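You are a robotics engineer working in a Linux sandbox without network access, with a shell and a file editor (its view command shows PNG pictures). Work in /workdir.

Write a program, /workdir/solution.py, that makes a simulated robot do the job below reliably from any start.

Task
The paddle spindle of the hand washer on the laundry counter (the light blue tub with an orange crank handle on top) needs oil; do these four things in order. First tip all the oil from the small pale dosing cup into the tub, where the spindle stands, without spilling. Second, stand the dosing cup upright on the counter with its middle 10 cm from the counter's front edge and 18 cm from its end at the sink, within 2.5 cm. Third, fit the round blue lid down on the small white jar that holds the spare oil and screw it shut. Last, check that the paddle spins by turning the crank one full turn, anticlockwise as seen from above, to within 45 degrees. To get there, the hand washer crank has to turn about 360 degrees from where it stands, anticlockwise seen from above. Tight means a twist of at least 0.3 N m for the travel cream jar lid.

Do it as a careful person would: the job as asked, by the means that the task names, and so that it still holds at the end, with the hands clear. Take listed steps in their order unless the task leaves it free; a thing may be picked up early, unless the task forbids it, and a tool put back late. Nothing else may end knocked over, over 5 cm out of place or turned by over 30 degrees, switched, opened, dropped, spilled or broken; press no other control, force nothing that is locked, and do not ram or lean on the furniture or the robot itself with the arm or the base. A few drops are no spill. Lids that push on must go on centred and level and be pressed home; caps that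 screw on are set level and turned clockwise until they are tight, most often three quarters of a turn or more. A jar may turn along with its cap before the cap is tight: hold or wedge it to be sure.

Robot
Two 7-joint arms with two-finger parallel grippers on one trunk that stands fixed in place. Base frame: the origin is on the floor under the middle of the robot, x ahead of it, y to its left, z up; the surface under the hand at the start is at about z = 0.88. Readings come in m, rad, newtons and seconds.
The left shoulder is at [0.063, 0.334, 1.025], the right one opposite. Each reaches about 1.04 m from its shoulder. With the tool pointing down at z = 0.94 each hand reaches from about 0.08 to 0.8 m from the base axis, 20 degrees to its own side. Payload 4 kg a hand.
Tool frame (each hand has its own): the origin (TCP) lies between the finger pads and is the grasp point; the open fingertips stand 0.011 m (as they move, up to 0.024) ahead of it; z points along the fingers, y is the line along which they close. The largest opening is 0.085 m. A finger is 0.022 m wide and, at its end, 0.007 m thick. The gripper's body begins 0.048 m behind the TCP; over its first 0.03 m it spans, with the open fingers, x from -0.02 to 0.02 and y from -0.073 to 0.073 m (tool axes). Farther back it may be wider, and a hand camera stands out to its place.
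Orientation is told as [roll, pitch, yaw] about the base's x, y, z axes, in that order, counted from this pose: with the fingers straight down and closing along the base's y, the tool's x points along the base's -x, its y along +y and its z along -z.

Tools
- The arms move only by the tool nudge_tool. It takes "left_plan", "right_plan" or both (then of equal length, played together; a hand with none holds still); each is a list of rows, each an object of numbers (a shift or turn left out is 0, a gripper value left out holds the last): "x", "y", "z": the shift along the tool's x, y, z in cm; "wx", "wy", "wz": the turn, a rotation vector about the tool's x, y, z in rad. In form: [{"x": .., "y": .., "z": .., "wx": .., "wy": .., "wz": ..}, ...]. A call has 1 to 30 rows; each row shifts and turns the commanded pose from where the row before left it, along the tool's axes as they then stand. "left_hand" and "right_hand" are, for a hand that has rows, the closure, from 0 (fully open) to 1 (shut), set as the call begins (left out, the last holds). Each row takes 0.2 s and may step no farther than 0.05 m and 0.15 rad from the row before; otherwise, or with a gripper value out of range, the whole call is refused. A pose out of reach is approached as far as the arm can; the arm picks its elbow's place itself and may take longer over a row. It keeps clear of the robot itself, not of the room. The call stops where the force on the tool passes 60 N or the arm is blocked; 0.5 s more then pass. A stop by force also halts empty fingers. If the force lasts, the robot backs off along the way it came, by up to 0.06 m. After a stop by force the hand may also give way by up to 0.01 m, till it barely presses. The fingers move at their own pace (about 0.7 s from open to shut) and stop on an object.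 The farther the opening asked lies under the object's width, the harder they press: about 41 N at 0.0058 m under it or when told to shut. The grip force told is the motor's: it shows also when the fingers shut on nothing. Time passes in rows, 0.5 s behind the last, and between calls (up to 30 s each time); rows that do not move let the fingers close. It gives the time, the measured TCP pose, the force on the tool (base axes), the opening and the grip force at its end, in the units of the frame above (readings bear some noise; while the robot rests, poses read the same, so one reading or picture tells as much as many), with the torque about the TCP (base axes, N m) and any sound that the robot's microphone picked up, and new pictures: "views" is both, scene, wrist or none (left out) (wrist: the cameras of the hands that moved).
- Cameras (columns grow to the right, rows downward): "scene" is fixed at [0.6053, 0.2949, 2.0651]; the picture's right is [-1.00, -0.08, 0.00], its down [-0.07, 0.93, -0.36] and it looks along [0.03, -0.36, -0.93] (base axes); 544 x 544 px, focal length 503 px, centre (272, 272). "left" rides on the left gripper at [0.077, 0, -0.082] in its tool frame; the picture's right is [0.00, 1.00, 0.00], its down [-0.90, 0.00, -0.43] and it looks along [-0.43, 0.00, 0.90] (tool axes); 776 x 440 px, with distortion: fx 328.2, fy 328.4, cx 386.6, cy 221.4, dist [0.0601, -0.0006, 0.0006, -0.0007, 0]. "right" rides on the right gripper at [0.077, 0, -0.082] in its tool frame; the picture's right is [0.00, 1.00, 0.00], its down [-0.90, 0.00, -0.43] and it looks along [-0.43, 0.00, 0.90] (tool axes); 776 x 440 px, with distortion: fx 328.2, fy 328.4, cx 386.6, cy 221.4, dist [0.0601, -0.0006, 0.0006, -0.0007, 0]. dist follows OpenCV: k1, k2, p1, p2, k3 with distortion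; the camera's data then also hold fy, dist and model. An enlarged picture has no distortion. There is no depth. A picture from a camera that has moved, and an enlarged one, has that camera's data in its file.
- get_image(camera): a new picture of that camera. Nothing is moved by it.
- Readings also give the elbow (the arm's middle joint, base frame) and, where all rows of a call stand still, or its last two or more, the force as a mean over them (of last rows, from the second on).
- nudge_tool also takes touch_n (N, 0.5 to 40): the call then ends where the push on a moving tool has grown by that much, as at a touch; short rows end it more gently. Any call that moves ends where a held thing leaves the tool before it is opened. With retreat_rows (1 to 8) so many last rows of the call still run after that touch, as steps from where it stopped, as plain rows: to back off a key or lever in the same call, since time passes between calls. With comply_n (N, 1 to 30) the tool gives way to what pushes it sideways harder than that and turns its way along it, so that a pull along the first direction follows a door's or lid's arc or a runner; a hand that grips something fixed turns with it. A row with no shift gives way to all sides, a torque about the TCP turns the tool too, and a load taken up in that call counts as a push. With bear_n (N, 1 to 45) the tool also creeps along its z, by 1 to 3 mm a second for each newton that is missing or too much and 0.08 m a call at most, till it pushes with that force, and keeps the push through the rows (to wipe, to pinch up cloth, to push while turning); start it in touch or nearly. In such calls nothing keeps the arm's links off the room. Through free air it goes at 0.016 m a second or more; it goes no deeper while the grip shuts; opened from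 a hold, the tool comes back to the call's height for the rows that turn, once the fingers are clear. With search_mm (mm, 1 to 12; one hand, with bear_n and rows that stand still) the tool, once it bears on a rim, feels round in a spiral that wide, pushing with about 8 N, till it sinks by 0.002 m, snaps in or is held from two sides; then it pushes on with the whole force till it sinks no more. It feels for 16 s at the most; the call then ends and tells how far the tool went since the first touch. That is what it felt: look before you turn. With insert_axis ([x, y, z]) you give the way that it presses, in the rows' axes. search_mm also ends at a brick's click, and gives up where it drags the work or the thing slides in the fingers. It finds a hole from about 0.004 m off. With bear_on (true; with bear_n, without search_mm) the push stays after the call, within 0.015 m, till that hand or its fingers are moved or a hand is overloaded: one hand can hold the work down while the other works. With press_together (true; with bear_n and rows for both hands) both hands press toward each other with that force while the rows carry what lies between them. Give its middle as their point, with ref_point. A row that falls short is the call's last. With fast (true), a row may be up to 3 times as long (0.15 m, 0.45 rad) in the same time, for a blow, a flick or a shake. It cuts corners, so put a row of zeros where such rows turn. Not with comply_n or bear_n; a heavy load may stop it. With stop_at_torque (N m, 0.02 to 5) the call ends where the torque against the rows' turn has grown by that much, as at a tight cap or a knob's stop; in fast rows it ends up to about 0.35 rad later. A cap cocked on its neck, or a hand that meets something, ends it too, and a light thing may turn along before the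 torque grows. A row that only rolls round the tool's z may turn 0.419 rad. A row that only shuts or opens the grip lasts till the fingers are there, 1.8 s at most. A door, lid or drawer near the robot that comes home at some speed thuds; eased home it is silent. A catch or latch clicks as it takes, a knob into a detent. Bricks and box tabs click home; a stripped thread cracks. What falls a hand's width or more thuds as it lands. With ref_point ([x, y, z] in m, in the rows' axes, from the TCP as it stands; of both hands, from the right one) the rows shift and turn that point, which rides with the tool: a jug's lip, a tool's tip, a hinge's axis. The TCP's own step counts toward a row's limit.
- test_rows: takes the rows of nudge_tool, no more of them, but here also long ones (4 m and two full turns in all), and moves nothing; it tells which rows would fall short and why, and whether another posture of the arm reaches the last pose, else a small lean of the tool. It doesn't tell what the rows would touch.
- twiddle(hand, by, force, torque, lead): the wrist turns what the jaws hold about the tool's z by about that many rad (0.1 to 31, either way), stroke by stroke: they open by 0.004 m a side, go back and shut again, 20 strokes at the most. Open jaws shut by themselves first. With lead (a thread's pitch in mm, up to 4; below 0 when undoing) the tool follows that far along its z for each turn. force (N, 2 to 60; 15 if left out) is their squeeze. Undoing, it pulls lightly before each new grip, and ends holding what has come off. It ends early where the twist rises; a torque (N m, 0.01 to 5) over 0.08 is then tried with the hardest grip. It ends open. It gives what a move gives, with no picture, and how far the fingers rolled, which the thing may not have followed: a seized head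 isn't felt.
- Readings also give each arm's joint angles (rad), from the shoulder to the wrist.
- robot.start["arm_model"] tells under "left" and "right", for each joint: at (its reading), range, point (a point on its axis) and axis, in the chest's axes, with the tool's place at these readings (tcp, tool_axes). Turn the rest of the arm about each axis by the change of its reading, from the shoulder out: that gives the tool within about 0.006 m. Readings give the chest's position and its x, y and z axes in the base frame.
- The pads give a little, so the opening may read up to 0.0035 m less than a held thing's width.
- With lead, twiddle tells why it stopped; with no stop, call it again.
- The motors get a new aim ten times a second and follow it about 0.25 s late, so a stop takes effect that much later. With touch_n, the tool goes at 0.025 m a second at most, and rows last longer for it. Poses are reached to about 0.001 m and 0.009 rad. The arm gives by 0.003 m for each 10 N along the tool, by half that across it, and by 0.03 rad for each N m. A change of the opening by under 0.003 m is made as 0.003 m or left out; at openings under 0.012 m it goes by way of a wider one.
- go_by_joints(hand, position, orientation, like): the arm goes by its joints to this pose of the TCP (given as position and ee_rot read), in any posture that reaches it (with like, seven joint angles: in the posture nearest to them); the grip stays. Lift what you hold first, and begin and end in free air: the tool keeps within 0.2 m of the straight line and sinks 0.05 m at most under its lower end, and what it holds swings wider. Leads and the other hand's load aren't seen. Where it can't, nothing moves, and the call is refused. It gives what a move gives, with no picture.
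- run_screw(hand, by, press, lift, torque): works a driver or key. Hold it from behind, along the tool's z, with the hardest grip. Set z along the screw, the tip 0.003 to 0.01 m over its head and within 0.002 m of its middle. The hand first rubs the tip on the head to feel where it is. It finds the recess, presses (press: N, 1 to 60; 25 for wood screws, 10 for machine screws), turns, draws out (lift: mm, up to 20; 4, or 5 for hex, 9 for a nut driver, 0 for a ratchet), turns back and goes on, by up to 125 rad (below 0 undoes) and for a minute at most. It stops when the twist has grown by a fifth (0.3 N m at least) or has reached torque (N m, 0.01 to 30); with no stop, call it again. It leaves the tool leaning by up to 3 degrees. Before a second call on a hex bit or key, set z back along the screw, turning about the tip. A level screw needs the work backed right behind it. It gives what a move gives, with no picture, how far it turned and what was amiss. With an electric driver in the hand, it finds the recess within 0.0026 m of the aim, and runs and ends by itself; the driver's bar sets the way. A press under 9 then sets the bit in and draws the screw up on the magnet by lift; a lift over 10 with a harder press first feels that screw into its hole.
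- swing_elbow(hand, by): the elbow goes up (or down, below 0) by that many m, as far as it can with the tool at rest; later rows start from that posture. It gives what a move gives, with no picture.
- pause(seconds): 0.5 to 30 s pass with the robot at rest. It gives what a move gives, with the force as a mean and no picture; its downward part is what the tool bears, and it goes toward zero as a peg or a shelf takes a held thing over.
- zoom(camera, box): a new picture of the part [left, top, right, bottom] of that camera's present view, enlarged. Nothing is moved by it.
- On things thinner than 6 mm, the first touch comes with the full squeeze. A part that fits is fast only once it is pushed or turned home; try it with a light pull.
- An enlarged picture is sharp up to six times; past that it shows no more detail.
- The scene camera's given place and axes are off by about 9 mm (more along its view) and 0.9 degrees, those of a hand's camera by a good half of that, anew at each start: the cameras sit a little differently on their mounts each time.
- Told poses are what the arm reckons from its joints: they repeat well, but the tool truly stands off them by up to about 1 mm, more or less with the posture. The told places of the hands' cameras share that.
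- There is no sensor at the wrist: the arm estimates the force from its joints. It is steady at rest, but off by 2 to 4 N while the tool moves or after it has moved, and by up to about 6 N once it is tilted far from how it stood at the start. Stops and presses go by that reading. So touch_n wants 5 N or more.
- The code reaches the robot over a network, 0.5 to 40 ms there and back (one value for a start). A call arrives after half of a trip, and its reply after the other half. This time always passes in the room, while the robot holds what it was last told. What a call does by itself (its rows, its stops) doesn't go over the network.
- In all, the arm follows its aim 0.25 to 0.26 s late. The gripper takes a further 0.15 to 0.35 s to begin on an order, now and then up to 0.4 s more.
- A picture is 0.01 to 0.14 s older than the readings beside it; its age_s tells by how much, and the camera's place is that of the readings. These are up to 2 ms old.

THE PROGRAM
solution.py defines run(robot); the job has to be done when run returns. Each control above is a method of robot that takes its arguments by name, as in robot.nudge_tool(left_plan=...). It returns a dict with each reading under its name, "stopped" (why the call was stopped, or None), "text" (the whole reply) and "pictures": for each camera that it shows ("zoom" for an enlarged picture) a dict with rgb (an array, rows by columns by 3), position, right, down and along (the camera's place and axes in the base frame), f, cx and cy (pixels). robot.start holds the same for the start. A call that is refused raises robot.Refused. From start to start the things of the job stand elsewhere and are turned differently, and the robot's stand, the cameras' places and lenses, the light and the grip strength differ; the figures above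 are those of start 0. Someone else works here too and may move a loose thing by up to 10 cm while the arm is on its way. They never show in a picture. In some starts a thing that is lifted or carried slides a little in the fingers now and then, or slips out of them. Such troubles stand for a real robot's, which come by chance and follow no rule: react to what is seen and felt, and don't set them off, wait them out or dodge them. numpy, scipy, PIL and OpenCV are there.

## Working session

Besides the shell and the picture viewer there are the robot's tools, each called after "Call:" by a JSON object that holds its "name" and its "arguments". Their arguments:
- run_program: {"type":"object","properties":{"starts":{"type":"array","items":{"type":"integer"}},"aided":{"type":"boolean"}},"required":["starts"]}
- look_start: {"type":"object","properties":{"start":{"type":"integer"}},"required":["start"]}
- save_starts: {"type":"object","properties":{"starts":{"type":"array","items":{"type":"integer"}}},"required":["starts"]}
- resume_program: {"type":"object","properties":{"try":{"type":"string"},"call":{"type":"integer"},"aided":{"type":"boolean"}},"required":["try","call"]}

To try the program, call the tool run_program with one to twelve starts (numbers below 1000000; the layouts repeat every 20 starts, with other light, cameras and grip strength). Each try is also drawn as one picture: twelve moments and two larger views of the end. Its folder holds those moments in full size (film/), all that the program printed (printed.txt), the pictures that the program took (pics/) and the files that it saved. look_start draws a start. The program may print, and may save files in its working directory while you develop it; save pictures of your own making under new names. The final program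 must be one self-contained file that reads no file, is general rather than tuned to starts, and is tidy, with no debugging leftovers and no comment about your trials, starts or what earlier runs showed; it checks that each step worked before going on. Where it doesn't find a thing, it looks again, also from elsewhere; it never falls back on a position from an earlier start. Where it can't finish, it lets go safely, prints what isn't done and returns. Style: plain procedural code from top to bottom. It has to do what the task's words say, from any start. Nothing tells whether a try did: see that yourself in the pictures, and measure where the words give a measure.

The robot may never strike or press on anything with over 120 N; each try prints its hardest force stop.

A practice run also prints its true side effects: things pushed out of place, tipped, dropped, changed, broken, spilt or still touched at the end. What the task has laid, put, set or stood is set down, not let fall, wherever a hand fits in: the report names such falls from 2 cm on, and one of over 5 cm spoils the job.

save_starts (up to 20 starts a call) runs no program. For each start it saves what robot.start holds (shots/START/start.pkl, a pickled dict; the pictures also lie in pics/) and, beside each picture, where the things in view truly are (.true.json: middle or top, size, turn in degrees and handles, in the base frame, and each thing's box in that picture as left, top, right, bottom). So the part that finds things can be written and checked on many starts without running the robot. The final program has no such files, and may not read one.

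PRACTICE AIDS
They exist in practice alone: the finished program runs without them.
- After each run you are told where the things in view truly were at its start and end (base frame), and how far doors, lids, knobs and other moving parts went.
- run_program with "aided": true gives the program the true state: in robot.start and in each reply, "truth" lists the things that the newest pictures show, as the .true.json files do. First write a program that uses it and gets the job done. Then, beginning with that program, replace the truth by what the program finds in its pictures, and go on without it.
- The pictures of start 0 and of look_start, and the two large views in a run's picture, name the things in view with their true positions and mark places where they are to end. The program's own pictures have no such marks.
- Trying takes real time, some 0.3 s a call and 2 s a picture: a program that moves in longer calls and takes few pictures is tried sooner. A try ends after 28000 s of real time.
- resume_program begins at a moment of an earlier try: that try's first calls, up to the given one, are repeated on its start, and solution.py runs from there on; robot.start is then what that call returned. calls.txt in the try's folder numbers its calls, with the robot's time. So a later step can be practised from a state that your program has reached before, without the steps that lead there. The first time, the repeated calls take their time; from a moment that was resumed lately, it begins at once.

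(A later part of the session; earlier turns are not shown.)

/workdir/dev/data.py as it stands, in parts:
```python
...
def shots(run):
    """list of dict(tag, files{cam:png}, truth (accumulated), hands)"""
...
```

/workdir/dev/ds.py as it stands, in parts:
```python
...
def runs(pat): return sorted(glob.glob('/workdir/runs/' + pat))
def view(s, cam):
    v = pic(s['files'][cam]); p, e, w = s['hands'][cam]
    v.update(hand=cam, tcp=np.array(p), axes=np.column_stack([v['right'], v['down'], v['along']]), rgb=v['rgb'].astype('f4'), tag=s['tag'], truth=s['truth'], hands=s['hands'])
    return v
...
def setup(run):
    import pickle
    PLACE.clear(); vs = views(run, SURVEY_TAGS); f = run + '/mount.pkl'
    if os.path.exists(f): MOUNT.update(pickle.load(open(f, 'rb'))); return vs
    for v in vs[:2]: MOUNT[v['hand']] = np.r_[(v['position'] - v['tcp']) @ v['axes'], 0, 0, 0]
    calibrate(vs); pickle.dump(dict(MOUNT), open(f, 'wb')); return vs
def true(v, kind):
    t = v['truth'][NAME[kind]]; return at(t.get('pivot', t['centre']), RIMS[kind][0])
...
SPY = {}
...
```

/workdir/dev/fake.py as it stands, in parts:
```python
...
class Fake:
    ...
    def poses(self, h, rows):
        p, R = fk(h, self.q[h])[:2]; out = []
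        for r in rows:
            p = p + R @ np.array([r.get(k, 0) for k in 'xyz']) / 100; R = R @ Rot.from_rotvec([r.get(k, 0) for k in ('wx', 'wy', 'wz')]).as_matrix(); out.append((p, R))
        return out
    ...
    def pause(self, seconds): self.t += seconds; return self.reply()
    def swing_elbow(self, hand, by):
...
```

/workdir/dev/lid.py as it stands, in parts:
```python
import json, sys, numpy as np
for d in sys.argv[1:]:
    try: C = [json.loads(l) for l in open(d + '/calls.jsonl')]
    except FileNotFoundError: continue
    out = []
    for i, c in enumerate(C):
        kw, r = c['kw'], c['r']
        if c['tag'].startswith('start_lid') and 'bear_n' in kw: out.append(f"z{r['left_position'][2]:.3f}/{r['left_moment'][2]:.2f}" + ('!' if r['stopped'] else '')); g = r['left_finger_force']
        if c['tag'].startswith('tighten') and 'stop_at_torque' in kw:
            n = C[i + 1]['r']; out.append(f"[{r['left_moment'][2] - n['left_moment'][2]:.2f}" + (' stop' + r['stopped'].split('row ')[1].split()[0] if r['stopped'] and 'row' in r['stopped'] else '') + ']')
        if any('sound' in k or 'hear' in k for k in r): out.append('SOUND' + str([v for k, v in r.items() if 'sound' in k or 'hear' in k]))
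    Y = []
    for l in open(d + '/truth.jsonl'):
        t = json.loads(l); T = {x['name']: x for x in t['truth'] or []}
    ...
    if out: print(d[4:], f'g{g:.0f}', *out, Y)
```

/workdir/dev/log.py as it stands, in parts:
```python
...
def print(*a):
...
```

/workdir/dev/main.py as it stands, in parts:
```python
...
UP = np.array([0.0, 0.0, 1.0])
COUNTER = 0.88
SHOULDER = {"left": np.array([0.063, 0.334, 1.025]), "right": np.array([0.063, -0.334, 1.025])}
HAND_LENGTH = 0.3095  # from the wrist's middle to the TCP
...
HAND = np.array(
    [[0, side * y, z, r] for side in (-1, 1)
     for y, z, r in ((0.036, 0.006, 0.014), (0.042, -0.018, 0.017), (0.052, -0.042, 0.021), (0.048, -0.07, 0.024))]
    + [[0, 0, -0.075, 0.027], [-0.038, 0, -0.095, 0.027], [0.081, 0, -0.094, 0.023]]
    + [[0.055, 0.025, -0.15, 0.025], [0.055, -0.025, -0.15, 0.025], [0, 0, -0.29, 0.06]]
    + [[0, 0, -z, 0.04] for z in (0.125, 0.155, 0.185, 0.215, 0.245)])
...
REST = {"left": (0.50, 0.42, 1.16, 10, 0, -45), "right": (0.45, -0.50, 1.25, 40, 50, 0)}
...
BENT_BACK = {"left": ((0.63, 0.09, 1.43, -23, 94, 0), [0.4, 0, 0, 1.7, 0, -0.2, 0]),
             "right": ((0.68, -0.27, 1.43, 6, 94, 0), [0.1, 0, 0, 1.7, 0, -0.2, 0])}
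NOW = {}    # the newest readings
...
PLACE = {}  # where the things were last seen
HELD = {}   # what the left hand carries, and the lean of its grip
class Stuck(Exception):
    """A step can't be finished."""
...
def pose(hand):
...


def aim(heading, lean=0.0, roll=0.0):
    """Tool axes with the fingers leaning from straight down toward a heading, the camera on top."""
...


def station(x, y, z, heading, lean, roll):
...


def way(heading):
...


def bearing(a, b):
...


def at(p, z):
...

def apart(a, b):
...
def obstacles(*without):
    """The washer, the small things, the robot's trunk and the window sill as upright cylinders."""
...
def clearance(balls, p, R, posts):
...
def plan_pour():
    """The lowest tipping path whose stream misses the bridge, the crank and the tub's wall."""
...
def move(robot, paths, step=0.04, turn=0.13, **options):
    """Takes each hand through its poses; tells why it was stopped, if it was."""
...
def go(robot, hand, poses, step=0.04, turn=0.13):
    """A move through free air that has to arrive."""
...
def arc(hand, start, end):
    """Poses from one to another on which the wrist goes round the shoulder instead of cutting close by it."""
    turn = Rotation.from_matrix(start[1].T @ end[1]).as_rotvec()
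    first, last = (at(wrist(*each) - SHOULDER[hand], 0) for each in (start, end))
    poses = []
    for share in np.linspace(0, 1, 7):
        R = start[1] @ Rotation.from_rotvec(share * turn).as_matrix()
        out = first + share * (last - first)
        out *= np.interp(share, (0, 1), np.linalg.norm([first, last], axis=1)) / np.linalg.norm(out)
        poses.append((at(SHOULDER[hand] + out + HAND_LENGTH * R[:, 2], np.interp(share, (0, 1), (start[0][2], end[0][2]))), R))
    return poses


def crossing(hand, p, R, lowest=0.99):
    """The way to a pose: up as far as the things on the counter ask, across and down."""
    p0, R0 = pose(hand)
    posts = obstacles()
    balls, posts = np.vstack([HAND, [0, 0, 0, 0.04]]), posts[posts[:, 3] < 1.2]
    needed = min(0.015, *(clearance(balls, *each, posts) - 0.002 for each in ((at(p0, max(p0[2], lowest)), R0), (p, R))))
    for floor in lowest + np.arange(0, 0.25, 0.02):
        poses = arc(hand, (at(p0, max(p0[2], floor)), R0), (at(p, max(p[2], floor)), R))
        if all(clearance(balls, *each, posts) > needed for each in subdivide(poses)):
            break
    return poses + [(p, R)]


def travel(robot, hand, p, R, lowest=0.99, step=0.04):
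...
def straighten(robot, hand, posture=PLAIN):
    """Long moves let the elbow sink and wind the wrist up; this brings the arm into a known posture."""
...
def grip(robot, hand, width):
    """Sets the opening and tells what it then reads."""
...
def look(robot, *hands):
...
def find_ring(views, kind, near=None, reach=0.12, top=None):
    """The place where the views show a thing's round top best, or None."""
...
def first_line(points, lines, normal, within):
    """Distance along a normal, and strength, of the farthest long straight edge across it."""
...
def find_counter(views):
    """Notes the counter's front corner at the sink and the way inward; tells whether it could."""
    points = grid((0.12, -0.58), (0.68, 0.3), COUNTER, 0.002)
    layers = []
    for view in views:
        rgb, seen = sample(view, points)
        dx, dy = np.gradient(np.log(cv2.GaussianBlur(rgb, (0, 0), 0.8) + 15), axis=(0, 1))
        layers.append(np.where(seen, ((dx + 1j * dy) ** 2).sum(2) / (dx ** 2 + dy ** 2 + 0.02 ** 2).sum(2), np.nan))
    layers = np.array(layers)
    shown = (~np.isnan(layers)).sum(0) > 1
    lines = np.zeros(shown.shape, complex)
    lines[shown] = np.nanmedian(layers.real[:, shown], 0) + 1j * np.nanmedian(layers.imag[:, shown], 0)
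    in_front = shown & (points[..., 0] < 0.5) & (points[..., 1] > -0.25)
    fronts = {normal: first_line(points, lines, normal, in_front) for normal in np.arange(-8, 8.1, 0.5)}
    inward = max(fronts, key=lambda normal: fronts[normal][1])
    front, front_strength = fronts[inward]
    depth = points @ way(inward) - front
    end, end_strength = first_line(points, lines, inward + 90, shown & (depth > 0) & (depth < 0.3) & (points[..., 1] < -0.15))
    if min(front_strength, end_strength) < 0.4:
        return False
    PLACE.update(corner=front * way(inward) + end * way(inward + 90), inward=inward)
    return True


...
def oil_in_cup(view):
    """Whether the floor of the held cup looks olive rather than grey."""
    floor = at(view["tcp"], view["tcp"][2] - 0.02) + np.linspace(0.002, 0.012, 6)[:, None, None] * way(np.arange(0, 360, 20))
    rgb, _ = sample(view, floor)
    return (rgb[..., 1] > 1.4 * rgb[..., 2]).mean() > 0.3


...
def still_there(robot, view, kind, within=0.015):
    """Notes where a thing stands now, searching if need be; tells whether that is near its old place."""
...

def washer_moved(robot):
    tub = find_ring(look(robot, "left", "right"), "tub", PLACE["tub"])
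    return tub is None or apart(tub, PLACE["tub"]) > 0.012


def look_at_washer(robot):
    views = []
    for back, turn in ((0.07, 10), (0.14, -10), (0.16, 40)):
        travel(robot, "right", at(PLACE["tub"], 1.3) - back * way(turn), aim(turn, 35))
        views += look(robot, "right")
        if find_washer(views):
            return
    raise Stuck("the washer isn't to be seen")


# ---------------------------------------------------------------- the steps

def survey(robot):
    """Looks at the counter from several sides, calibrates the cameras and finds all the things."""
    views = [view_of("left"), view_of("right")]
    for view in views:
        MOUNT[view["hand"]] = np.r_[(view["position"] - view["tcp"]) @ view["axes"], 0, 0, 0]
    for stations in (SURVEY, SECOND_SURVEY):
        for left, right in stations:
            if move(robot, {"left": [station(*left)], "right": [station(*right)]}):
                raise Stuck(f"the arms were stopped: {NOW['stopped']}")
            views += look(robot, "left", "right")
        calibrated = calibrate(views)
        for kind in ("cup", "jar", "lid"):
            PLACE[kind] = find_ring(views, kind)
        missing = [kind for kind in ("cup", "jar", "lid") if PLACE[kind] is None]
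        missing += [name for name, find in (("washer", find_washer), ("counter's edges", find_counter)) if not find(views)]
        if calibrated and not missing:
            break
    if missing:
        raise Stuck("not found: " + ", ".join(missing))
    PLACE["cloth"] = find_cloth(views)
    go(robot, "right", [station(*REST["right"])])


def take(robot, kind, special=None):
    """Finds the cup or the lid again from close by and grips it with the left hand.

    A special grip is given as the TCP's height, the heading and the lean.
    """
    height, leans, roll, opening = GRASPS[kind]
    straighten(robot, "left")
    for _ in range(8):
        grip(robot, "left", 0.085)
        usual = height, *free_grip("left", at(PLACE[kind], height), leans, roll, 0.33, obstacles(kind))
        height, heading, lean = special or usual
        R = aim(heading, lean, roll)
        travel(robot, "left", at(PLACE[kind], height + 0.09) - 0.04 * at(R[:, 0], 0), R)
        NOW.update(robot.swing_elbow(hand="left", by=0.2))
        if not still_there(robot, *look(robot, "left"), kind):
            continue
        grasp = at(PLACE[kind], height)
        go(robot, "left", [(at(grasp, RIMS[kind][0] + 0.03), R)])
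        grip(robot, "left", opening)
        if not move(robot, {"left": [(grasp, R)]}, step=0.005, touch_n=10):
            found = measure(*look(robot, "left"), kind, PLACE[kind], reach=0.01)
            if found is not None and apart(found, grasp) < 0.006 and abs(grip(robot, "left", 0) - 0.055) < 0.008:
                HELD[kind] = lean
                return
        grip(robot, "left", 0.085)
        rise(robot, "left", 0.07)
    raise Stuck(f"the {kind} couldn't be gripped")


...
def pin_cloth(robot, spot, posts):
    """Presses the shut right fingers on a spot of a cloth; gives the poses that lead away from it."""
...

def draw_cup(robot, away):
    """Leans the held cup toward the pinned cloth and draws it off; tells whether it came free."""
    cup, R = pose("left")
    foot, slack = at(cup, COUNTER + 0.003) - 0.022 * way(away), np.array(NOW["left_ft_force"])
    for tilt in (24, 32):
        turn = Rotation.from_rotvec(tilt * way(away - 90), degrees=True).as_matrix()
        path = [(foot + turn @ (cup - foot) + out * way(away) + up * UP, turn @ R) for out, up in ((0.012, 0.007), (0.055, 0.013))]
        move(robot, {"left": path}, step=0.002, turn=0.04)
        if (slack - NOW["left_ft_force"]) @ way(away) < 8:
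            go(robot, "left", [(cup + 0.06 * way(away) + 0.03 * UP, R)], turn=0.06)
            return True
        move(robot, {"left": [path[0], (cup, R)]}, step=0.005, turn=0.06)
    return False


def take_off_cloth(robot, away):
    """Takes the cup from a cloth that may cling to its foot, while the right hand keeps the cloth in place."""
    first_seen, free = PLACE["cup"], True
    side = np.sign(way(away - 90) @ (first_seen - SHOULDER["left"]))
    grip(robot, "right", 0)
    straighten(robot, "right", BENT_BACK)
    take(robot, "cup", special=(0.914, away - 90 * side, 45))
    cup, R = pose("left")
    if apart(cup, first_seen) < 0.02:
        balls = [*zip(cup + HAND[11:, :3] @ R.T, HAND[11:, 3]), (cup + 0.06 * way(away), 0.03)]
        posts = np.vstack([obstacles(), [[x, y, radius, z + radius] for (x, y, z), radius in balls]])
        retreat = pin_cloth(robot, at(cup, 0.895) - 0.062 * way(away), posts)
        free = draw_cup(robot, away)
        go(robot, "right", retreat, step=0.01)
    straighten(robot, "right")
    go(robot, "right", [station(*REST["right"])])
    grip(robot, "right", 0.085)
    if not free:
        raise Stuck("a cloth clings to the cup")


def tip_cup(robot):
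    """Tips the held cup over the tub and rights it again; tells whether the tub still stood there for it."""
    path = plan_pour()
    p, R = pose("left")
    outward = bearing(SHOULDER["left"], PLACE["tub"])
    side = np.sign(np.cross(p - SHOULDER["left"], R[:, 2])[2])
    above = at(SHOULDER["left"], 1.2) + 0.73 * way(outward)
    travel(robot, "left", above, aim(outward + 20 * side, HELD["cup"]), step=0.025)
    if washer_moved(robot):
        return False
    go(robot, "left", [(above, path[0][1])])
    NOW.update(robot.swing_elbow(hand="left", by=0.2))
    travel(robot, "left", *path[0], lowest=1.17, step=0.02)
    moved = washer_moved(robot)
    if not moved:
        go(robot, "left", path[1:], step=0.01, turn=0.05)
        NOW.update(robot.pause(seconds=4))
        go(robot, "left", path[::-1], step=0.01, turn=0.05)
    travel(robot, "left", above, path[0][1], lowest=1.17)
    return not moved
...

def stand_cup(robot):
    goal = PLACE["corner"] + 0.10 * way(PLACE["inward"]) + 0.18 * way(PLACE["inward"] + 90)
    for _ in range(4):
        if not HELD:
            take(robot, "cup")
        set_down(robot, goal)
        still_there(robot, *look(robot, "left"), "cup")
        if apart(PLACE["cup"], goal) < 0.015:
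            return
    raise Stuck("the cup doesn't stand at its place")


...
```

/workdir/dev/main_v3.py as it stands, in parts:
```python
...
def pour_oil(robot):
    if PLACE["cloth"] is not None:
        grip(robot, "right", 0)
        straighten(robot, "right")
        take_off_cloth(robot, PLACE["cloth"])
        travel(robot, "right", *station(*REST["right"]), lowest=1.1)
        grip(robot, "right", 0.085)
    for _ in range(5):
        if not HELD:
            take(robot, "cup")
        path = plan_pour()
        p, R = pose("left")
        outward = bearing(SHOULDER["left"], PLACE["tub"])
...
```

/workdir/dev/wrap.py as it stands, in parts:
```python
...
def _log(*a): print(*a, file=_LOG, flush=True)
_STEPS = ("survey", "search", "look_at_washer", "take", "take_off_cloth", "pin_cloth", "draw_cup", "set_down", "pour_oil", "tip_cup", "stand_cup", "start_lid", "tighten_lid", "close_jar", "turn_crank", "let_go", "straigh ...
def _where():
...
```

```bash
cd /workdir/runs; python ../dev/lid.py 069_*; for d in 069_start3 069_start11; do echo $d; grep -E "find_ring|search|MOVED hand|calibrate|find_counter" $d/log.txt | sed -E 's/q \[[^]]*\] .*//' | cut -c1-110; done
```

```text
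start11 g43 z0.940/0.03 z0.939/0.23 z0.938/0.19 z0.937/0.09 [0.08 stop27] [0.15 stop3] [(89.0, 130.0), (89.0, 117.0), (89.0, 117.0), (87.0, -106.0), (86.0, -157.0)]
start3 g42 z0.944/0.04 z0.943/-0.04 z0.942/-0.03 z0.941/-0.01 [0.02 stop28] [0.13 stop3] [(-123.0, 98.0), (-123.0, 104.0), (-125.0, -119.0), (-130.0, -173.0)]
069_start3
  > calibrate False {'left': array([-0.0031, -0.03  , -0.1115,  0.001 , -0.0038,  0.0053]), 'right': array([ 0
  > find_ring cup [ 0.31  -0.06   0.935] ERR [ 1. -1.] 1.6s
  > find_ring jar [0.352 0.262 0.927] ERR [0. 0.] 1.3s
  > find_ring lid [0.58  0.06  0.892] ERR [0. 0.] 1.2s
  > find_ring tub [ 0.642 -0.227  1.04 ] ERR [-1.  2.] 0.5s
  > find_counter True [ 0.28  -0.368  0.   ] 0.0 TRUE [ 0.28 -0.37] 1.5s
  > calibrate True {'left': array([-0.0029, -0.03  , -0.1117,  0.001 , -0.0043,  0.0063]), 'right': array([ 0.
  > find_ring cup [ 0.31  -0.058  0.935] ERR [1. 1.] 1.9s
  > find_ring jar [0.352 0.262 0.927] ERR [0. 0.] 1.7s
  > find_ring lid [0.58  0.06  0.892] ERR [0. 0.] 1.4s
  > find_ring tub [ 0.642 -0.227  1.04 ] ERR [-1.  2.] 0.8s
  > find_counter True [ 0.28  -0.368  0.   ] 0.0 TRUE [ 0.28 -0.37] 2.1s
   MOVED hand washer [0.635, -0.228, 0.98] -> [0.692, -0.237, 0.98] 0
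  > find_ring cup None  0.1s
24 search:562 l t67.7 [0.3801, -0.1398, 1.1805] 
25 search:563 l t68.4 [0.3799, -0.1399, 1.18] 
  > find_ring cup [ 0.31  -0.06   0.935] ERR [ 1. -1.] 0.2s
26 search:562 l t70.8 [0.5204, -0.0404, 1.1798] 
27 search:563 l t71.6 [0.5201, -0.0406, 1.1801] 
  > find_ring cup [ 0.31  -0.06   0.935] ERR [ 1. -1.] 0.3s
  > find_ring cup [ 0.31  -0.059  0.935] ERR [1. 0.] 0.1s
  > find_ring cup [ 0.3099 -0.0592  0.935 ] ERR [ 0.9 -0.2] 0.0s
  > find_ring tub [ 0.6955 -0.2395  1.04  ] ERR [-3.5 -1.5] 0.0s
  > find_ring tub [ 0.699 -0.236  1.04 ] ERR [0. 2.] 0.1s
  > find_ring tub [ 0.6985 -0.2395  1.04  ] ERR [-0.5 -1.5] 0.1s
  > find_ring tub [ 0.6985 -0.2395  1.04  ] ERR [-0.5 -1.5] 0.1s
  > find_ring cup [ 0.381 -0.187  0.935] ERR [1. 0.] 0.1s
  > find_ring lid [0.5783 0.0601 0.892 ] ERR [-1.7  0.1] 0.1s
  > find_ring lid [0.5797 0.0606 0.892 ] ERR [-0.3  0.6] 0.1s
  > find_ring lid [0.5792 0.0609 0.892 ] ERR [-0.8  0.9] 0.0s
  > find_ring jar None  0.1s
78 search:562 l t188.4 [0.5205, 0.22, 1.1808] 
79 search:563 l t189.1 [0.5203, 0.2199, 1.181] 
  > find_ring jar None  0.4s
80 search:562 l t191.6 [0.3593, 0.1018, 1.1806] 
81 search:563 l t192.3 [0.3597, 0.1019, 1.1804] 
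  > find_ring jar None  0.4s
82 search:562 l t195.7 [0.3598, 0.3396, 1.1797] 
83 search:563 l t196.4 [0.3599, 0.3393, 1.1797] 
  > find_ring jar [0.352 0.262 0.927] ERR [0. 0.] 0.6s
  > find_ring jar [0.352 0.262 0.927] ERR [0. 0.] 0.1s
  > find_ring lid [0.3532 0.2621 0.932 ] ERR [0.2 0.1] 0.0s
  > find_ring lid [0.3554 0.2628 0.931 ] ERR [0.4 2.8] 0.0s
069_start11
  > calibrate False {'left': array([ 0.0046, -0.0353, -0.1066,  0.0092,  0.0018, -0.0014]), 'right': array([ 0
  > find_ring cup [0.356 0.142 0.935] ERR [2. 0.] 1.5s
  > find_ring jar [0.33  0.29  0.927] ERR [2. 0.] 1.3s
  > find_ring lid [0.58  0.06  0.892] ERR [0. 0.] 1.2s
  > find_ring tub [ 0.666 -0.227  1.04 ] ERR [ 0. -1.] 0.4s
  > find_counter True [ 0.28 -0.37  0.  ] 0.0 TRUE [ 0.28 -0.37] 1.1s
  > calibrate True {'left': array([ 0.0049, -0.0351, -0.1066,  0.0096,  0.0013, -0.0014]), 'right': array([ 0.
  > find_ring cup [0.356 0.142 0.935] ERR [2. 0.] 1.9s
  > find_ring jar [0.33  0.29  0.927] ERR [2. 0.] 1.7s
  > find_ring lid [0.58  0.06  0.892] ERR [0. 0.] 1.5s
  > find_ring tub [ 0.666 -0.227  1.04 ] ERR [ 0. -1.] 0.7s
  > find_counter True [ 0.28 -0.37  0.  ] 0.0 TRUE [ 0.28 -0.37] 2.3s
  > find_ring cup None  0.1s
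24 search:562 l t63.0 [0.3604, 0.3401, 1.18] 
25 search:563 l t63.7 [0.3605, 0.3398, 1.1799] 
  > find_ring cup [0.356 0.144 0.935] ERR [2. 2.] 0.4s
26 search:562 l t66.3 [0.5199, 0.219, 1.1798] 
27 search:563 l t67.0 [0.5195, 0.2193, 1.1797] 
  > find_ring cup [0.356 0.144 0.935] ERR [2. 2.] 0.4s
  > find_ring cup [0.354 0.142 0.935] ERR [0. 0.] 0.1s
  > find_ring cup [0.355  0.1416 0.935 ] ERR [ 1.  -0.4] 0.0s
  > find_ring tub [ 0.6655 -0.2275  1.04  ] ERR [-0.5 -1.5] 0.0s
  > find_ring tub [ 0.6655 -0.2275  1.04  ] ERR [-0.5 -1.5] 0.1s
  > find_ring cup [ 0.38  -0.192  0.935] ERR [0. 0.] 0.1s
  > find_ring lid [0.579  0.0608 0.892 ] ERR [-1.   0.8] 0.1s
  > find_ring lid [0.5801 0.0601 0.892 ] ERR [0.1 0.1] 0.1s
  > find_ring lid [0.5798 0.0609 0.892 ] ERR [-0.2  0.9] 0.0s
  > find_ring jar [0.3286 0.2908 0.927 ] ERR [0.6 0.8] 0.1s
  > find_ring jar [0.3283 0.291  0.927 ] ERR [0.3 1. ] 0.1s
  > find_ring lid [0.5798 0.0599 0.892 ] ERR [-0.2 -0.1] 0.0s
  > find_ring lid [0.58   0.0599 0.892 ] ERR [ 0.  -0.1] 0.0s
  > find_ring jar [0.3278 0.2911 0.927 ] ERR [-0.2  1.1] 0.1s
  > find_ring lid [0.3296 0.2907 0.932 ] ERR [ 0.6 -0.3] 0.0s
  > find_ring lid [0.3306 0.291  0.931 ] ERR [-0.4  0. ] 0.0s
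```

```bash
cd /workdir/runs; grep -A32 -m1 -E "find_ring lid \[0.5798 0.0609" 069_start11/log.txt | sed -E 's/q \[[^]]*\] //; s/ M \[[^]]*\]//; s/the commanded pose.*//' | cut -c1-170; echo; grep -h -B1 "held_lid" 055_*/log.txt 06[4-9]_*/log.txt | grep -E "fit_ring|held" | sed -E 's/.*\] r/r/; s/ERR.*//; s/ 0.0s//' | paste - - | cut -c1-90; ls 069_start11/pics | tail -22 | tr '\n' ' '
```

```text
  > find_ring lid [0.5798 0.0609 0.892 ] ERR [-0.2  0.9] 0.0s
  > fit_ring lid [0.5795 0.0611 0.892 ] r 0.0280 fit 0.85 ERR [-0.5  1.1] 0.0s
69 take:643 l t161.4 [0.5801, 0.0602, 0.9018] F [-1.3, -1.0, 1.0] w 0.0581 43.0 {left: 1, left_hand: 1.0} 
70 start_lid:776 l t165.2 [0.4381, 0.3165, 0.9796] F [0.1, -0.2, 0.5] w 0.0574 38.7 {left: 16} 
   MOVED travel cream jar lid [0.58, 0.06, 0.886] -> [0.438, 0.316, 0.964] 0
71 start_lid:777 l t165.9 [0.4384, 0.3163, 0.9794] F [0.0, -0.1, 0.3] w 0.0574 39.6 {left: 1, views: wrist} 
  > find_ring jar [0.3286 0.2908 0.927 ] ERR [0.6 0.8] 0.1s
  > fit_ring jar [0.3283 0.29   0.927 ] r 0.0248 fit 0.77 ERR [0.3 0. ] 0.0s
72 start_lid:776 l t168.1 [0.3553, 0.2371, 0.9803] F [0.8, 0.1, 1.2] w 0.0566 39.2 {left: 8} 
   MOVED travel cream jar lid [0.439, 0.316, 0.964] -> [0.355, 0.237, 0.968] 1
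73 start_lid:777 l t168.8 [0.3556, 0.2372, 0.9802] F [0.8, 0.1, 1.2] w 0.0566 38.8 {left: 1, views: wrist} 
  > find_ring jar [0.3283 0.291  0.927 ] ERR [0.3 1. ] 0.1s
  > fit_ring jar [0.3278 0.2911 0.927 ] r 0.0260 fit 0.91 ERR [-0.2  1.1] 0.0s
  > fit_ring lid [0.3553 0.2357 0.9702] r 0.0311 fit 0.20 ERR [-0.7 -1.3] 0.0s
  > held_lid None 0.0s
  > free_grip -28 off 0 lean 0 clear 0.106 0.0s
74 set_down:657 l t172.4 [0.5801, 0.0601, 0.9215] F [-1.8, 0.4, 1.2] w 0.0566 38.9 {left: 15} 
   MOVED travel cream jar lid [0.356, 0.237, 0.968] -> [0.58, 0.06, 0.91] 0
75 set_down:658 l t175.7 [0.5804, 0.0604, 0.8997] F [0.6, 0.5, 2.9] w 0.0566 39.6 {left: 18, touch_n: 5} stopped in row 14 (left hand): the force on the tool changed by a
   MOVED travel cream jar lid [0.58, 0.06, 0.91] -> [0.58, 0.06, 0.888] 0
76 set_down:660 l t177.0 [0.5804, 0.0604, 0.8997] F [0.7, 0.4, 2.4] w 0.0851 0.1 {left: 1, left_hand: 0.0} 
77 set_down:662 l t178.9 [0.5848, 0.0199, 0.9917] F [-0.5, 0.7, 0.2] w 0.0851 0.1 {left: 7} 
78 straighten:286 l t183.4 [0.5802, 0.101, 1.2405] F [-0.8, -0.1, 0.4] w 0.0851 0.1 {left: 20} 
79 straighten:289 l t185.0 [0.5801, 0.1003, 1.24] F [-1.9, -0.9, 0.9] w 0.0851 0.1 {hand: left, position: [0.58, 0.1, 1.24], orientation: [0.0, 0.436, 2.705], like: [0.4,
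79 straighten:289 r t185.0 [0.4497, -0.5, 1.2494] F [5.3, 3.3, 3.1] w 0.0851 0.1 {hand: left, position: [0.58, 0.1, 1.24], orientation: [0.0, 0.436, 2.705], like: [0.4, 0
80 take:630 l t185.7 [0.5802, 0.1003, 1.2399] F [-1.8, -0.8, 1.0] w 0.0851 0.1 {left: 1, left_hand: 0.0} 
  > free_grip -28 off 0 lean 0 clear 0.106 0.0s
81 take:634 l t190.2 [0.5875, 0.0206, 0.9919] F [-0.5, 0.4, 1.4] w 0.0851 0.0 {left: 20} 
82 take:635 l t191.5 [0.5875, 0.0207, 0.9921] F [-2.1, 0.9, 0.6] w 0.0851 0.0 {hand: left, by: 0.2} left hand out of reach, approached as far as the arm can: row 1
82 take:635 r t191.5 [0.4497, -0.4999, 1.2493] F [5.1, 2.6, 1.0] w 0.0851 0.1 {hand: left, by: 0.2} left hand out of reach, approached as far as the arm can: row 1
83 take:636 l t192.2 [0.5874, 0.0207, 0.992] F [-2.1, 0.8, 0.6] w 0.0851 0.0 {left: 1, views: wrist} 
  > find_ring lid [0.5798 0.0599 0.892 ] ERR [-0.2 -0.1] 0.0s
  > fit_ring lid [0.5803 0.0602 0.892 ] r 0.0283 fit 0.91 ERR [0.3 0.2] 0.0s

r 0.0278 fit 0.61 	  > held_lid [-0.0004 -0.0002 -0.0116]
r 0.0282 fit 0.59 	  > held_lid [-0.0009  0.0001 -0.0102]
r 0.0280 fit 0.66 	  > held_lid [-0.0005 -0.0011 -0.011 ]
r 0.0278 fit 0.67 	  > held_lid [-0.0003 -0.0005 -0.0119]
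r 0.0277 fit 0.67 	  > held_lid [-0.0005  0.0001 -0.0118]
r 0.0279 fit 0.68 	  > held_lid [-0.0002 -0.     -0.0114]
r 0.0276 fit 0.75 	  > held_lid [ 0.0001 -0.0005 -0.0125]
r 0.0280 fit 0.69 	  > held_lid [ 0.0002 -0.0005 -0.0109]
r 0.0279 fit 0.65 	  > held_lid [-0.0008 -0.0004 -0.0114]
r 0.0277 fit 0.64 	  > held_lid [-0.0003  0.0005 -0.0118]
r 0.0279 fit 0.68 	  > held_lid [-0.0001  0.0005 -0.0114]
r 0.0283 fit 0.59 	  > held_lid [-0.0003  0.0001 -0.0099]
r 0.0282 fit 0.62 	  > held_lid [ 0.     -0.0011 -0.0103]
r 0.0278 fit 0.69 	  > held_lid [-0.0003 -0.0009 -0.0118]
r 0.0280 fit 0.66 	  > held_lid [-0.0006 -0.0008 -0.0112]
r 0.0276 fit 0.69 	  > held_lid [-0.0001 -0.0006 -0.0121]
r 0.0275 fit 0.71 	  > held_lid [-0.0001  0.0004 -0.0127]
r 0.0280 fit 0.72 	  > held_lid [-0.0007  0.0003 -0.0108]
r 0.0282 fit 0.61 	  > held_lid [-0.0008  0.0009 -0.0103]
r 0.0278 fit 0.65 	  > held_lid [-0.0008  0.0001 -0.0115]
r 0.0282 fit 0.68 	  > held_lid [-0.0005 -0.0003 -0.0103]
r 0.0280 fit 0.62 	  > held_lid [-0.0004 -0.001  -0.011 ]
r 0.0285 fit 0.60 	  > held_lid [-0.0006 -0.     -0.0095]
r 0.0277 fit 0.59 	  > held_lid [-0.0003 -0.0003 -0.0118]
r 0.0311 fit 0.20 	  > held_lid None
r 0.0280 fit 0.71 	  > held_lid [ 0.0004 -0.0009 -0.011 ]
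r 0.0282 fit 0.59 	  > held_lid [-0.0004  0.0004 -0.0105]
071_left.json 071_left.png 078_left.json 078_left.png 083_left.json 083_left.png 087_left.json 087_left.png 091_left.json 091_left.png 094_left.json 094_left.png 106_left.json 106_left.png 110_left.json 110_left.png 114_left.json 114_left.png 127_left.json 127_left.png 151_right.json 151_right.png 
```

```bash
cd /workdir/dev; cat ds.py | head -60; cat ../runs/068_start101/pics/0*_right.json | tail -c 700; ls ../runs/068_start101/pics | tr '\n' ' '
```

```text
import os, glob, numpy as np, cv2
from data import pic, shots
import main
from main import *
np.set_printoptions(precision=4, suppress=True, linewidth=200)
NAME = {'cup': 'dosing cup', 'jar': 'travel cream jar', 'lid': 'travel cream jar lid', 'tub': 'hand washer crank'}
def runs(pat): return sorted(glob.glob('/workdir/runs/' + pat))
def view(s, cam):
    v = pic(s['files'][cam]); p, e, w = s['hands'][cam]
    v.update(hand=cam, tcp=np.array(p), axes=np.column_stack([v['right'], v['down'], v['along']]), rgb=v['rgb'].astype('f4'), tag=s['tag'], truth=s['truth'], hands=s['hands'])
    return v
def views(run, tags, cams=('left', 'right')):
    return [view(s, c) for s in shots(run) if s['tag'] in tags for c in cams if c in s['files']]
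SURVEY_TAGS = ('start', 'sA', 'sB', 'sC', 'sD', 'corner', 'survey')
def setup(run):
    import pickle
    PLACE.clear(); vs = views(run, SURVEY_TAGS); f = run + '/mount.pkl'
    if os.path.exists(f): MOUNT.update(pickle.load(open(f, 'rb'))); return vs
    for v in vs[:2]: MOUNT[v['hand']] = np.r_[(v['position'] - v['tcp']) @ v['axes'], 0, 0, 0]
    calibrate(vs); pickle.dump(dict(MOUNT), open(f, 'wb')); return vs
def true(v, kind):
    t = v['truth'][NAME[kind]]; return at(t.get('pivot', t['centre']), RIMS[kind][0])
def tile(ims, cols, out='/tmp/m.png'):
    h = max(i.shape[0] for i in ims); w = max(i.shape[1] for i in ims)
    M = np.zeros((-(-len(ims) // cols) * h, cols * w, 3), 'u1')
    for k, i in enumerate(ims):
        if i.ndim == 2: i = np.dstack([i] * 3)
        M[k // cols * h:k // cols * h + i.shape[0], k % cols * w:k % cols * w + i.shape[1]] = np.clip(i, 0, 255)
    cv2.imwrite(out, M[..., ::-1])
# spy on the ring score
import re
_src = open('/workdir/dev/main.py').read()
SPY = {}
def _patch(name, old, new):
    body = re.search(r'^def %s\(.*?(?=^def |^# ---)' % name, _src, re.S | re.M).group(0)
    assert old in body, old
    main.SPY = SPY; exec(body.replace(old, new), main.__dict__); globals()[name] = main.__dict__[name]
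_patch('find_ring', "    return points[best] if", "    SPY['score'] = score[best]; SPY['next'] = score[np.linalg.norm(points - points[best], axis=2) > .04].max(initial=0); SPY['best'] = points[best]\n    return points[best] if")
_patch('find_washer', "    if orange.max() <", "    SPY['ow'] = orange.max(), white.max(), np.roll(white, -white.argmax())[30:-30].max()\n    if orange.max() <")
_patch('find_counter', "    if min(front_strength", "    SPY['fe'] = front_strength, end_strength\n    if min(front_strength")
.9954], "f": 328.2, "cx": 386.6, "cy": 221.4, "fy": 328.4, "dist": [0.0601, -0.0006, 0.0006, -0.0007, 0], "model": "radial", "age_s": 0.107}{"position": [0.4406, -0.5103, 1.3605], "right": [0.6402, -0.7682, -0.0063], "down": [-0.7007, -0.5805, -0.4148], "along": [0.315, 0.2699, -0.9099], "f": 328.2, "cx": 386.6, "cy": 221.4, "fy": 328.4, "dist": [0.0601, -0.0006, 0.0006, -0.0007, 0], "model": "radial", "age_s": 0.098}{"position": [0.4406, -0.5103, 1.3605], "right": [0.6402, -0.7682, -0.0063], "down": [-0.7007, -0.5804, -0.4149], "along": [0.315, 0.27, -0.9099], "f": 328.2, "cx": 386.6, "cy": 221.4, "fy": 328.4, "dist": [0.0601, -0.0006, 0.0006, -0.0007, 0], "model": "radial", "age_s": 0.085}000_left.json 000_left.png 000_right.json 000_right.png 000_scene.json 000_scene.png 002_left.json 002_left.png 002_right.json 002_right.png 005_left.json 005_left.png 005_right.json 005_right.png 007_left.json 007_left.png 007_right.json 007_right.png 009_left.json 009_left.png 009_right.json 009_right.png 012_left.json 012_left.png 012_right.json 012_right.png 022_left.json 022_left.png 027_left.json 027_left.png 031_left.json 031_left.png 031_right.json 031_right.png 036_left.json 036_left.png 036_right.json 036_right.png 047_left.json 047_left.png 054_left.json 054_left.png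 062_left.json 062_left.png 066_left.json 066_left.png 070_left.json 070_left.png 084_left.json 084_left.png 115_right.json 115_right.png 122_right.json 122_right.png 151_right.json 151_right.png 
```

```bash
cd /workdir/dev; cat > t9.py <<'EOF'
from ds import *
for run in runs('055_*') + runs('06[4-9]_*'):
    if '065' in run: continue
    try: setup(run)
    except Exception as e: print(run, e); continue
    S = shots(run)
    both = [s for s in S if s['tag'] in ('pour_oil', 'tip_cup') and 'right' in s['files']]
    take = [s for s in S if s['tag'] == 'take' and 'left' in s['files']]
    if not both: continue
    out = []
    s = both[-1]; vr, vl = view(s, 'right'), view(s, 'left'); t = true(vr, 'tub')
    for vs in ([vr], [vr, vl], [vr, view(take[0], 'left')]):
        find_ring(vs, 'tub', t + [0.03, 0.02, 0]); out.append(f"{SPY['score']:.2f}/{SPY['next']:.2f} e{apart(SPY['best'], t) * 1000:.0f}")
    print(run[-12:], t[:2], *out, sep='  ')
EOF
timeout 570 python t9.py
```

```text
055_start100  [ 0.721 -0.299]  0.44/0.21 e4  0.35/0.19 e4  0.42/0.20 e4
055_start101  [ 0.61 -0.17]  0.42/0.24 e2  0.40/0.19 e2  0.42/0.22 e2
055_start102  [ 0.601 -0.238]  0.52/0.22 e2  0.47/0.18 e2  0.50/0.20 e2
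055_start103  [ 0.643 -0.229]  0.49/0.23 e2  0.43/0.18 e2  0.47/0.22 e2
055_start104  [ 0.683 -0.235]  0.54/0.20 e2  0.46/0.17 e2  0.52/0.18 e2
055_start105  [ 0.68  -0.202]  0.49/0.19 e2  0.45/0.19 e4  0.49/0.17 e2
055_start107  [ 0.718 -0.26 ]  0.46/0.22 e2  0.37/0.21 e2  0.45/0.16 e2
055_start110  [ 0.744 -0.23 ]  0.45/0.23 e2  0.34/0.20 e2  0.43/0.21 e2
055_start112  [ 0.732 -0.173]  0.50/0.21 e2  0.46/0.21 e2  0.47/0.19 e2
055_start114  [ 0.613 -0.264]  0.56/0.22 e2  0.49/0.21 e2  0.54/0.21 e2
055_start117  [ 0.678 -0.176]  0.47/0.22 e2  0.42/0.19 e2  0.48/0.20 e2
064_start108  [ 0.651 -0.187]  0.55/0.20 e2  0.51/0.19 e2  0.53/0.18 e2
064_start115  [ 0.667 -0.156]  0.45/0.22 e2  0.40/0.15 e2  0.43/0.20 e2
066_start129  [ 0.644 -0.259]  0.49/0.21 e2  0.41/0.18 e2  0.47/0.18 e2
067_start126  [ 0.705 -0.249]  0.53/0.20 e2  0.39/0.18 e4  0.50/0.18 e2
067_start128  [ 0.651 -0.187]  0.55/0.20 e5  0.49/0.19 e2  0.52/0.18 e5
067_start131  [ 0.666 -0.226]  0.51/0.21 e2  0.48/0.20 e2  0.48/0.18 e2
067_start133  [ 0.66  -0.088]  0.60/0.25 e2  0.54/0.21 e2  0.57/0.21 e2
067_start134  [ 0.613 -0.264]  0.55/0.21 e2  0.51/0.18 e2  0.53/0.20 e2
067_start135  [ 0.667 -0.156]  0.51/0.25 e2  0.43/0.16 e2  0.49/0.22 e2
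067_start136  [ 0.584 -0.289]  0.49/0.22 e2  0.46/0.20 e2  0.46/0.20 e2
067_start138  [ 0.612 -0.26 ]  0.38/0.18 e2  0.38/0.17 e2  0.37/0.17 e2
067_start139  [ 0.554 -0.204]  0.49/0.20 e4  0.45/0.17 e2  0.47/0.19 e4
068_start101  [ 0.61 -0.17]  0.41/0.25 e4  0.36/0.19 e2  0.41/0.22 e4
/069_start11  [ 0.666 -0.226]  0.51/0.20 e2  0.49/0.16 e2  0.48/0.18 e2
s/069_start3  [ 0.699 -0.238]  0.44/0.20 e2  0.39/0.16 e2  0.42/0.19 e2
```

```bash
cd /workdir/dev; python - <<'EOF'
s = open('main.py').read()
old = s[s.index('def washer_moved(robot):'):s.index('def look_at_washer(robot):')]
s = s.replace(old, '')
s = s.replace('''    raise Stuck("the washer isn't to be seen")

''', '''    raise Stuck("the washer isn't to be seen")


def washer_moved(robot):
    """Tells whether the washer has left its place; if so, the left hand makes room and the right finds it again."""
    tub = find_ring(look(robot, "right"), "tub", PLACE["tub"])
    if tub is not None and apart(tub, PLACE["tub"]) < 0.012:
        return False
    travel(robot, "left", *station(0.42, 0.15, 1.2, -20, HELD.get("cup", 25), 0), lowest=1.2, step=0.025)
    look_at_washer(robot)
    go(robot, "right", [station(*REST["right"])])
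    return True

''')
s = s.replace('''        if not still_there(robot, *look(robot, "left"), kind):
            continue
        grasp''', '''        if washer_moved(robot) or not still_there(robot, *look(robot, "left"), kind):
            continue
        grasp''')
old = s[s.index('def take_off_cloth(robot, away):'):s.index('def stand_cup(robot):')]
new = '''def take_off_cloth(robot, away):
    """Takes the cup from a cloth that may cling to its foot, while the right hand keeps the cloth in place."""
    first_seen = PLACE["cup"]
    side = np.sign(way(away - 90) @ (first_seen - SHOULDER["left"]))
    take(robot, "cup", special=(0.914, away - 90 * side, 45))
    cup, R = pose("left")
    if apart(cup, first_seen) > 0.02:
        return
    grip(robot, "right", 0)
    straighten(robot, "right", BENT_BACK)
    balls = [*zip(cup + HAND[11:, :3] @ R.T, HAND[11:, 3]), (cup + 0.06 * way(away), 0.03)]
    posts = np.vstack([obstacles(), [[x, y, radius, z + radius] for (x, y, z), radius in balls]])
    retreat = pin_cloth(robot, at(cup, 0.895) - 0.062 * way(away), posts)
    free = draw_cup(robot, away)
    go(robot, "right", retreat, step=0.01)
    straighten(robot, "right")
    go(robot, "right", [station(*REST["right"])])
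    grip(robot, "right", 0.085)
    if not free:
        raise Stuck("a cloth clings to the cup")


def tip_cup(robot):
    """Tips the held cup over the tub and rights it again; tells whether the tub still stood there for it."""
    path = plan_pour()
    p, R = pose("left")
    outward = bearing(SHOULDER["left"], PLACE["tub"])
    side = np.sign(np.cross(p - SHOULDER["left"], R[:, 2])[2])
    above = at(SHOULDER["left"], 1.2) + 0.73 * way(outward)
    travel(robot, "left", above, aim(outward + 20 * side, HELD["cup"]), step=0.025)
    if washer_moved(robot):
        return False
    go(robot, "left", [(above, path[0][1])])
    NOW.update(robot.swing_elbow(hand="left", by=0.2))
    travel(robot, "left", *path[0], lowest=1.17, step=0.02)
    if washer_moved(robot):
        return False
    go(robot, "left", path[1:], step=0.01, turn=0.05)
    NOW.update(robot.pause(seconds=4))
    go(robot, "left", path[::-1], step=0.01, turn=0.05)
    travel(robot, "left", above, path[0][1], lowest=1.17)
    return True


def pour_oil(robot):
    cloth = PLACE.pop("cloth", None)
    if cloth is not None:
        take_off_cloth(robot, cloth)
    for _ in range(5):
        if not HELD:
            take(robot, "cup")
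        if tip_cup(robot) and not oil_in_cup(*look(robot, "left")):
            return
    raise Stuck("oil is left in the cup")


'''
s = s.replace(old, new)
open('main.py', 'w').write(s)
w = open('wrap.py').read().replace('"pour_oil",', '"pour_oil", "washer_moved",'); open('wrap.py', 'w').write(w)
EOF
python -m pyflakes main.py 2>&1 | head; awk 'length > 120 {print FILENAME": "FNR": "length}' main.py; S="(0,9)" timeout 300 python fake.py 0 1 v; cat main.py wrap.py > ../solution.py
```

```text
python3.13: No module named pyflakes
main.py: 249: 127
main.py: 258: 121
main.py: 524: 126
main.py: 553: 125
main.py: 619: 123
main.py: 691: 131
(0, 0) t286 resets (6, [1.17]) OK []  
(9, 0) t357 resets (10, [1.16]) OK []  
{'straighten:286r q4': 1, 'take_off_cloth:712r q4': 1, 'take_off_cloth:714r q4': 1}
failed 0 of 2
```

```bash
cd /workdir/dev; python - <<'EOF'
s = open('main.py').read()
def rep(a, b):
    global s
    assert s.count(a) == 1, (s.count(a), a)
    s = s.replace(a, b)
rep('''        poses.append((at(SHOULDER[hand] + out + HAND_LENGTH * R[:, 2], np.interp(share, (0, 1), (start[0][2], end[0][2]))), R))
''', '''        height = start[0][2] + share * (end[0][2] - start[0][2])
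        poses.append((at(SHOULDER[hand] + out + HAND_LENGTH * R[:, 2], height), R))
''')
rep('''    needed = min(0.015, *(clearance(balls, *each, posts) - 0.002 for each in ((at(p0, max(p0[2], lowest)), R0), (p, R))))
''', '''    ends = (at(p0, max(p0[2], lowest)), R0), (p, R)
    needed = min(0.015, *(clearance(balls, *each, posts) - 0.002 for each in ends))
''')
rep('''    end, end_strength = first_line(points, lines, inward + 90, shown & (depth > 0) & (depth < 0.3) & (points[..., 1] < -0.15))
''', '''    at_sink = shown & (depth > 0) & (depth < 0.3) & (points[..., 1] < -0.15)
    end, end_strength = first_line(points, lines, inward + 90, at_sink)
''')
rep('''    floor = at(view["tcp"], view["tcp"][2] - 0.02) + np.linspace(0.002, 0.012, 6)[:, None, None] * way(np.arange(0, 360, 20))
''', '''    floor = view["tcp"] - 0.02 * UP + np.linspace(0.002, 0.012, 6)[:, None, None] * way(np.arange(0, 360, 20))
''')
rep('''        missing += [name for name, find in (("washer", find_washer), ("counter's edges", find_counter)) if not find(views)]
''', '''        missing += [name for name, find in (("washer", find_washer), ("counter", find_counter)) if not find(views)]
''')
old = s[s.index('def draw_cup(robot, away):'):s.index('def take_off_cloth(robot, away):')]
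rep(old, '''def draw_cup(robot, away):
    """Leans the held cup toward the pinned cloth and draws it off, until nothing pulls on it any more."""
    cup, R = pose("left")
    foot, slack = at(cup, COUNTER + 0.003) - 0.022 * way(away), np.array(NOW["left_ft_force"])
    for tilt in (24, 32):
        turn = Rotation.from_rotvec(tilt * way(away - 90), degrees=True).as_matrix()
        leaning = foot + turn @ (cup - foot)
        path = [(leaning + out * way(away) + up * UP, turn @ R) for out, up in ((0.012, 0.007), (0.055, 0.013))]
        move(robot, {"left": path}, step=0.002, turn=0.04)
        if (slack - NOW["left_ft_force"]) @ way(away) < 8:
            go(robot, "left", [(cup + 0.06 * way(away) + 0.03 * UP, R)], turn=0.06)
            return
        move(robot, {"left": [path[0], (cup, R)]}, step=0.005, turn=0.06)
    raise Stuck("a cloth clings to the cup")


''')
rep('''    free = draw_cup(robot, away)
    go(robot, "right", retreat, step=0.01)
    straighten(robot, "right")
    go(robot, "right", [station(*REST["right"])])
    grip(robot, "right", 0.085)
    if not free:
        raise Stuck("a cloth clings to the cup")
''', '''    try:
        draw_cup(robot, away)
    finally:
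        go(robot, "right", retreat, step=0.01)
        straighten(robot, "right")
        go(robot, "right", [station(*REST["right"])])
        grip(robot, "right", 0.085)
''')
rep('''    cloth = PLACE.pop("cloth", None)
    if cloth is not None:
        take_off_cloth(robot, cloth)
''', '''    if PLACE["cloth"] is not None:
        take_off_cloth(robot, PLACE["cloth"])
        PLACE["cloth"] = None
''')
open('main.py', 'w').write(s)
import ast, re
t = ast.parse(s)
names = [n.name for n in t.body if isinstance(n, (ast.FunctionDef, ast.ClassDef))] + [x.id for n in t.body if isinstance(n, ast.Assign) for x in n.targets] + [a.asname or a.name for n in t.body if isinstance(n, (ast.Import, ast.ImportFrom)) for a in n.names]
print('unused', [n for n in names if len(re.findall(r'\b%s\b' % n, s)) < 2])
for f in t.body:
    if isinstance(f, ast.FunctionDef):
        st = {x.id for x in ast.walk(f) if isinstance(x, ast.Name) and isinstance(x.ctx, ast.Store)} | {a.arg for a in f.args.args}
        ld = {x.id for x in ast.walk(f) if isinstance(x, ast.Name) and isinstance(x.ctx, ast.Load)}
        if st - ld - {'_'}: print(f.name, st - ld - {'_'})
EOF
awk 'length > 120 {print FILENAME": "FNR": "length}' main.py; S="(0,9)" timeout 300 python fake.py 0 1 v; cat main.py wrap.py > ../solution.py
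```

```text
unused ['run']
find_cloth {'shown'}
(0, 0) t286 resets (6, [1.17]) OK []  
(9, 0) t357 resets (10, [1.16]) OK []  
{'straighten:288r q4': 1, 'take_off_cloth:716r q4': 1, 'take_off_cloth:720r q4': 1}
failed 0 of 2
```

Call:
{"name": "run_program", "arguments": {"starts": [29], "aided": true}}

```text
start 29: the program ran to its end; ended at 340 s after 141 calls; force stops 0; side effects: none; picture: runs/070_start29/film.png
truly, at the start (base frame, m): dosing cup middle [0.502, 0.068, 0.911], turned -159.0 degrees; hand washer middle [0.636, -0.259, 0.98], turned 92.0 degrees; laundry counter top [0.428, 0.38, 0.88], turned -90.0 degrees; travel cream jar middle [0.392, 0.233, 0.903], turned 114.0 degrees; hand washer crank middle [0.663, -0.258, 1.028], turned to -0.0 degrees (shut 0.0, open 360.0); blue sock middle [0.429, 0.085, 0.883], its own corners [[0.478, 0.159, 0.883], [0.42, 0.182, 0.883], [0.352, 0.019, 0.883], [0.409, -0.028, 0.883]], 100% lying open; scouring sponge middle [0.4, -0.32, 0.896]; travel cream jar lid middle [0.58, 0.06, 0.886], turned 90.0 degrees; red sock middle [0.536, 0.304, 0.883], its own corners [[0.557, 0.392, 0.883], [0.494, 0.394, 0.883], [0.486, 0.215, 0.883], [0.555, 0.189, 0.883]], 100% lying open
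truly, at the end (base frame, m): dosing cup middle [0.379, -0.187, 0.908], turned -135.0 degrees; hand washer middle [0.633, -0.26, 0.98], turned 95.0 degrees; laundry counter top [0.428, 0.38, 0.88], turned -90.0 degrees; travel cream jar middle [0.392, 0.229, 0.903], turned 81.0 degrees; hand washer crank middle [0.66, -0.258, 1.028], turned to 360.4 degrees (shut 0.0, open 360.0); red sock middle [0.536, 0.304, 0.883], its own corners [[0.557, 0.392, 0.883], [0.494, 0.394, 0.883], [0.486, 0.215, 0.883], [0.555, 0.189, 0.883]], 100% lying open; green flannel middle [0.437, 0.553, 0.883], its own corners [[0.574, 0.411, 0.886], [0.581, 0.671, 0.888], [0.317, 0.685, 0.883], [0.309, 0.425, 0.883]], 100% lying open; travel cream jar lid middle [0.392, 0.229, 0.924], turned 165.0 degrees; canvas shoe middle [0.7, 0.48, 0.943], turned 98.0 degrees; laundry soap bar middle [0.66, 0.17, 0.893], turned 90.0 degrees; scouring sponge middle [0.4, -0.32, 0.896]; blue sock middle [0.44, 0.079, 0.883], its own corners [[0.483, 0.155, 0.883], [0.424, 0.177, 0.883], [0.371, 0.006, 0.883], [0.432, -0.035, 0.883]], 100% lying open
truly, parts that move: hand washer crank turns from 0 (shut) to 360 (open) degrees: -0 at the start, -0 to 360.5 on the way, 360.4 at the end; tap spout turns from 0 (shut) to 60 (open) degrees: 0 at the start, 0 to 0 on the way, 0 at the end; hot tap turns from 0 (shut) to 85 (open) degrees: 0 at the start, 0 to 0 on the way, 0 at the end
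Done: pour the oil into the tub.
Done: stand the cup at its place.
Done: screw the lid on the jar.
Done: turn the crank once.
```

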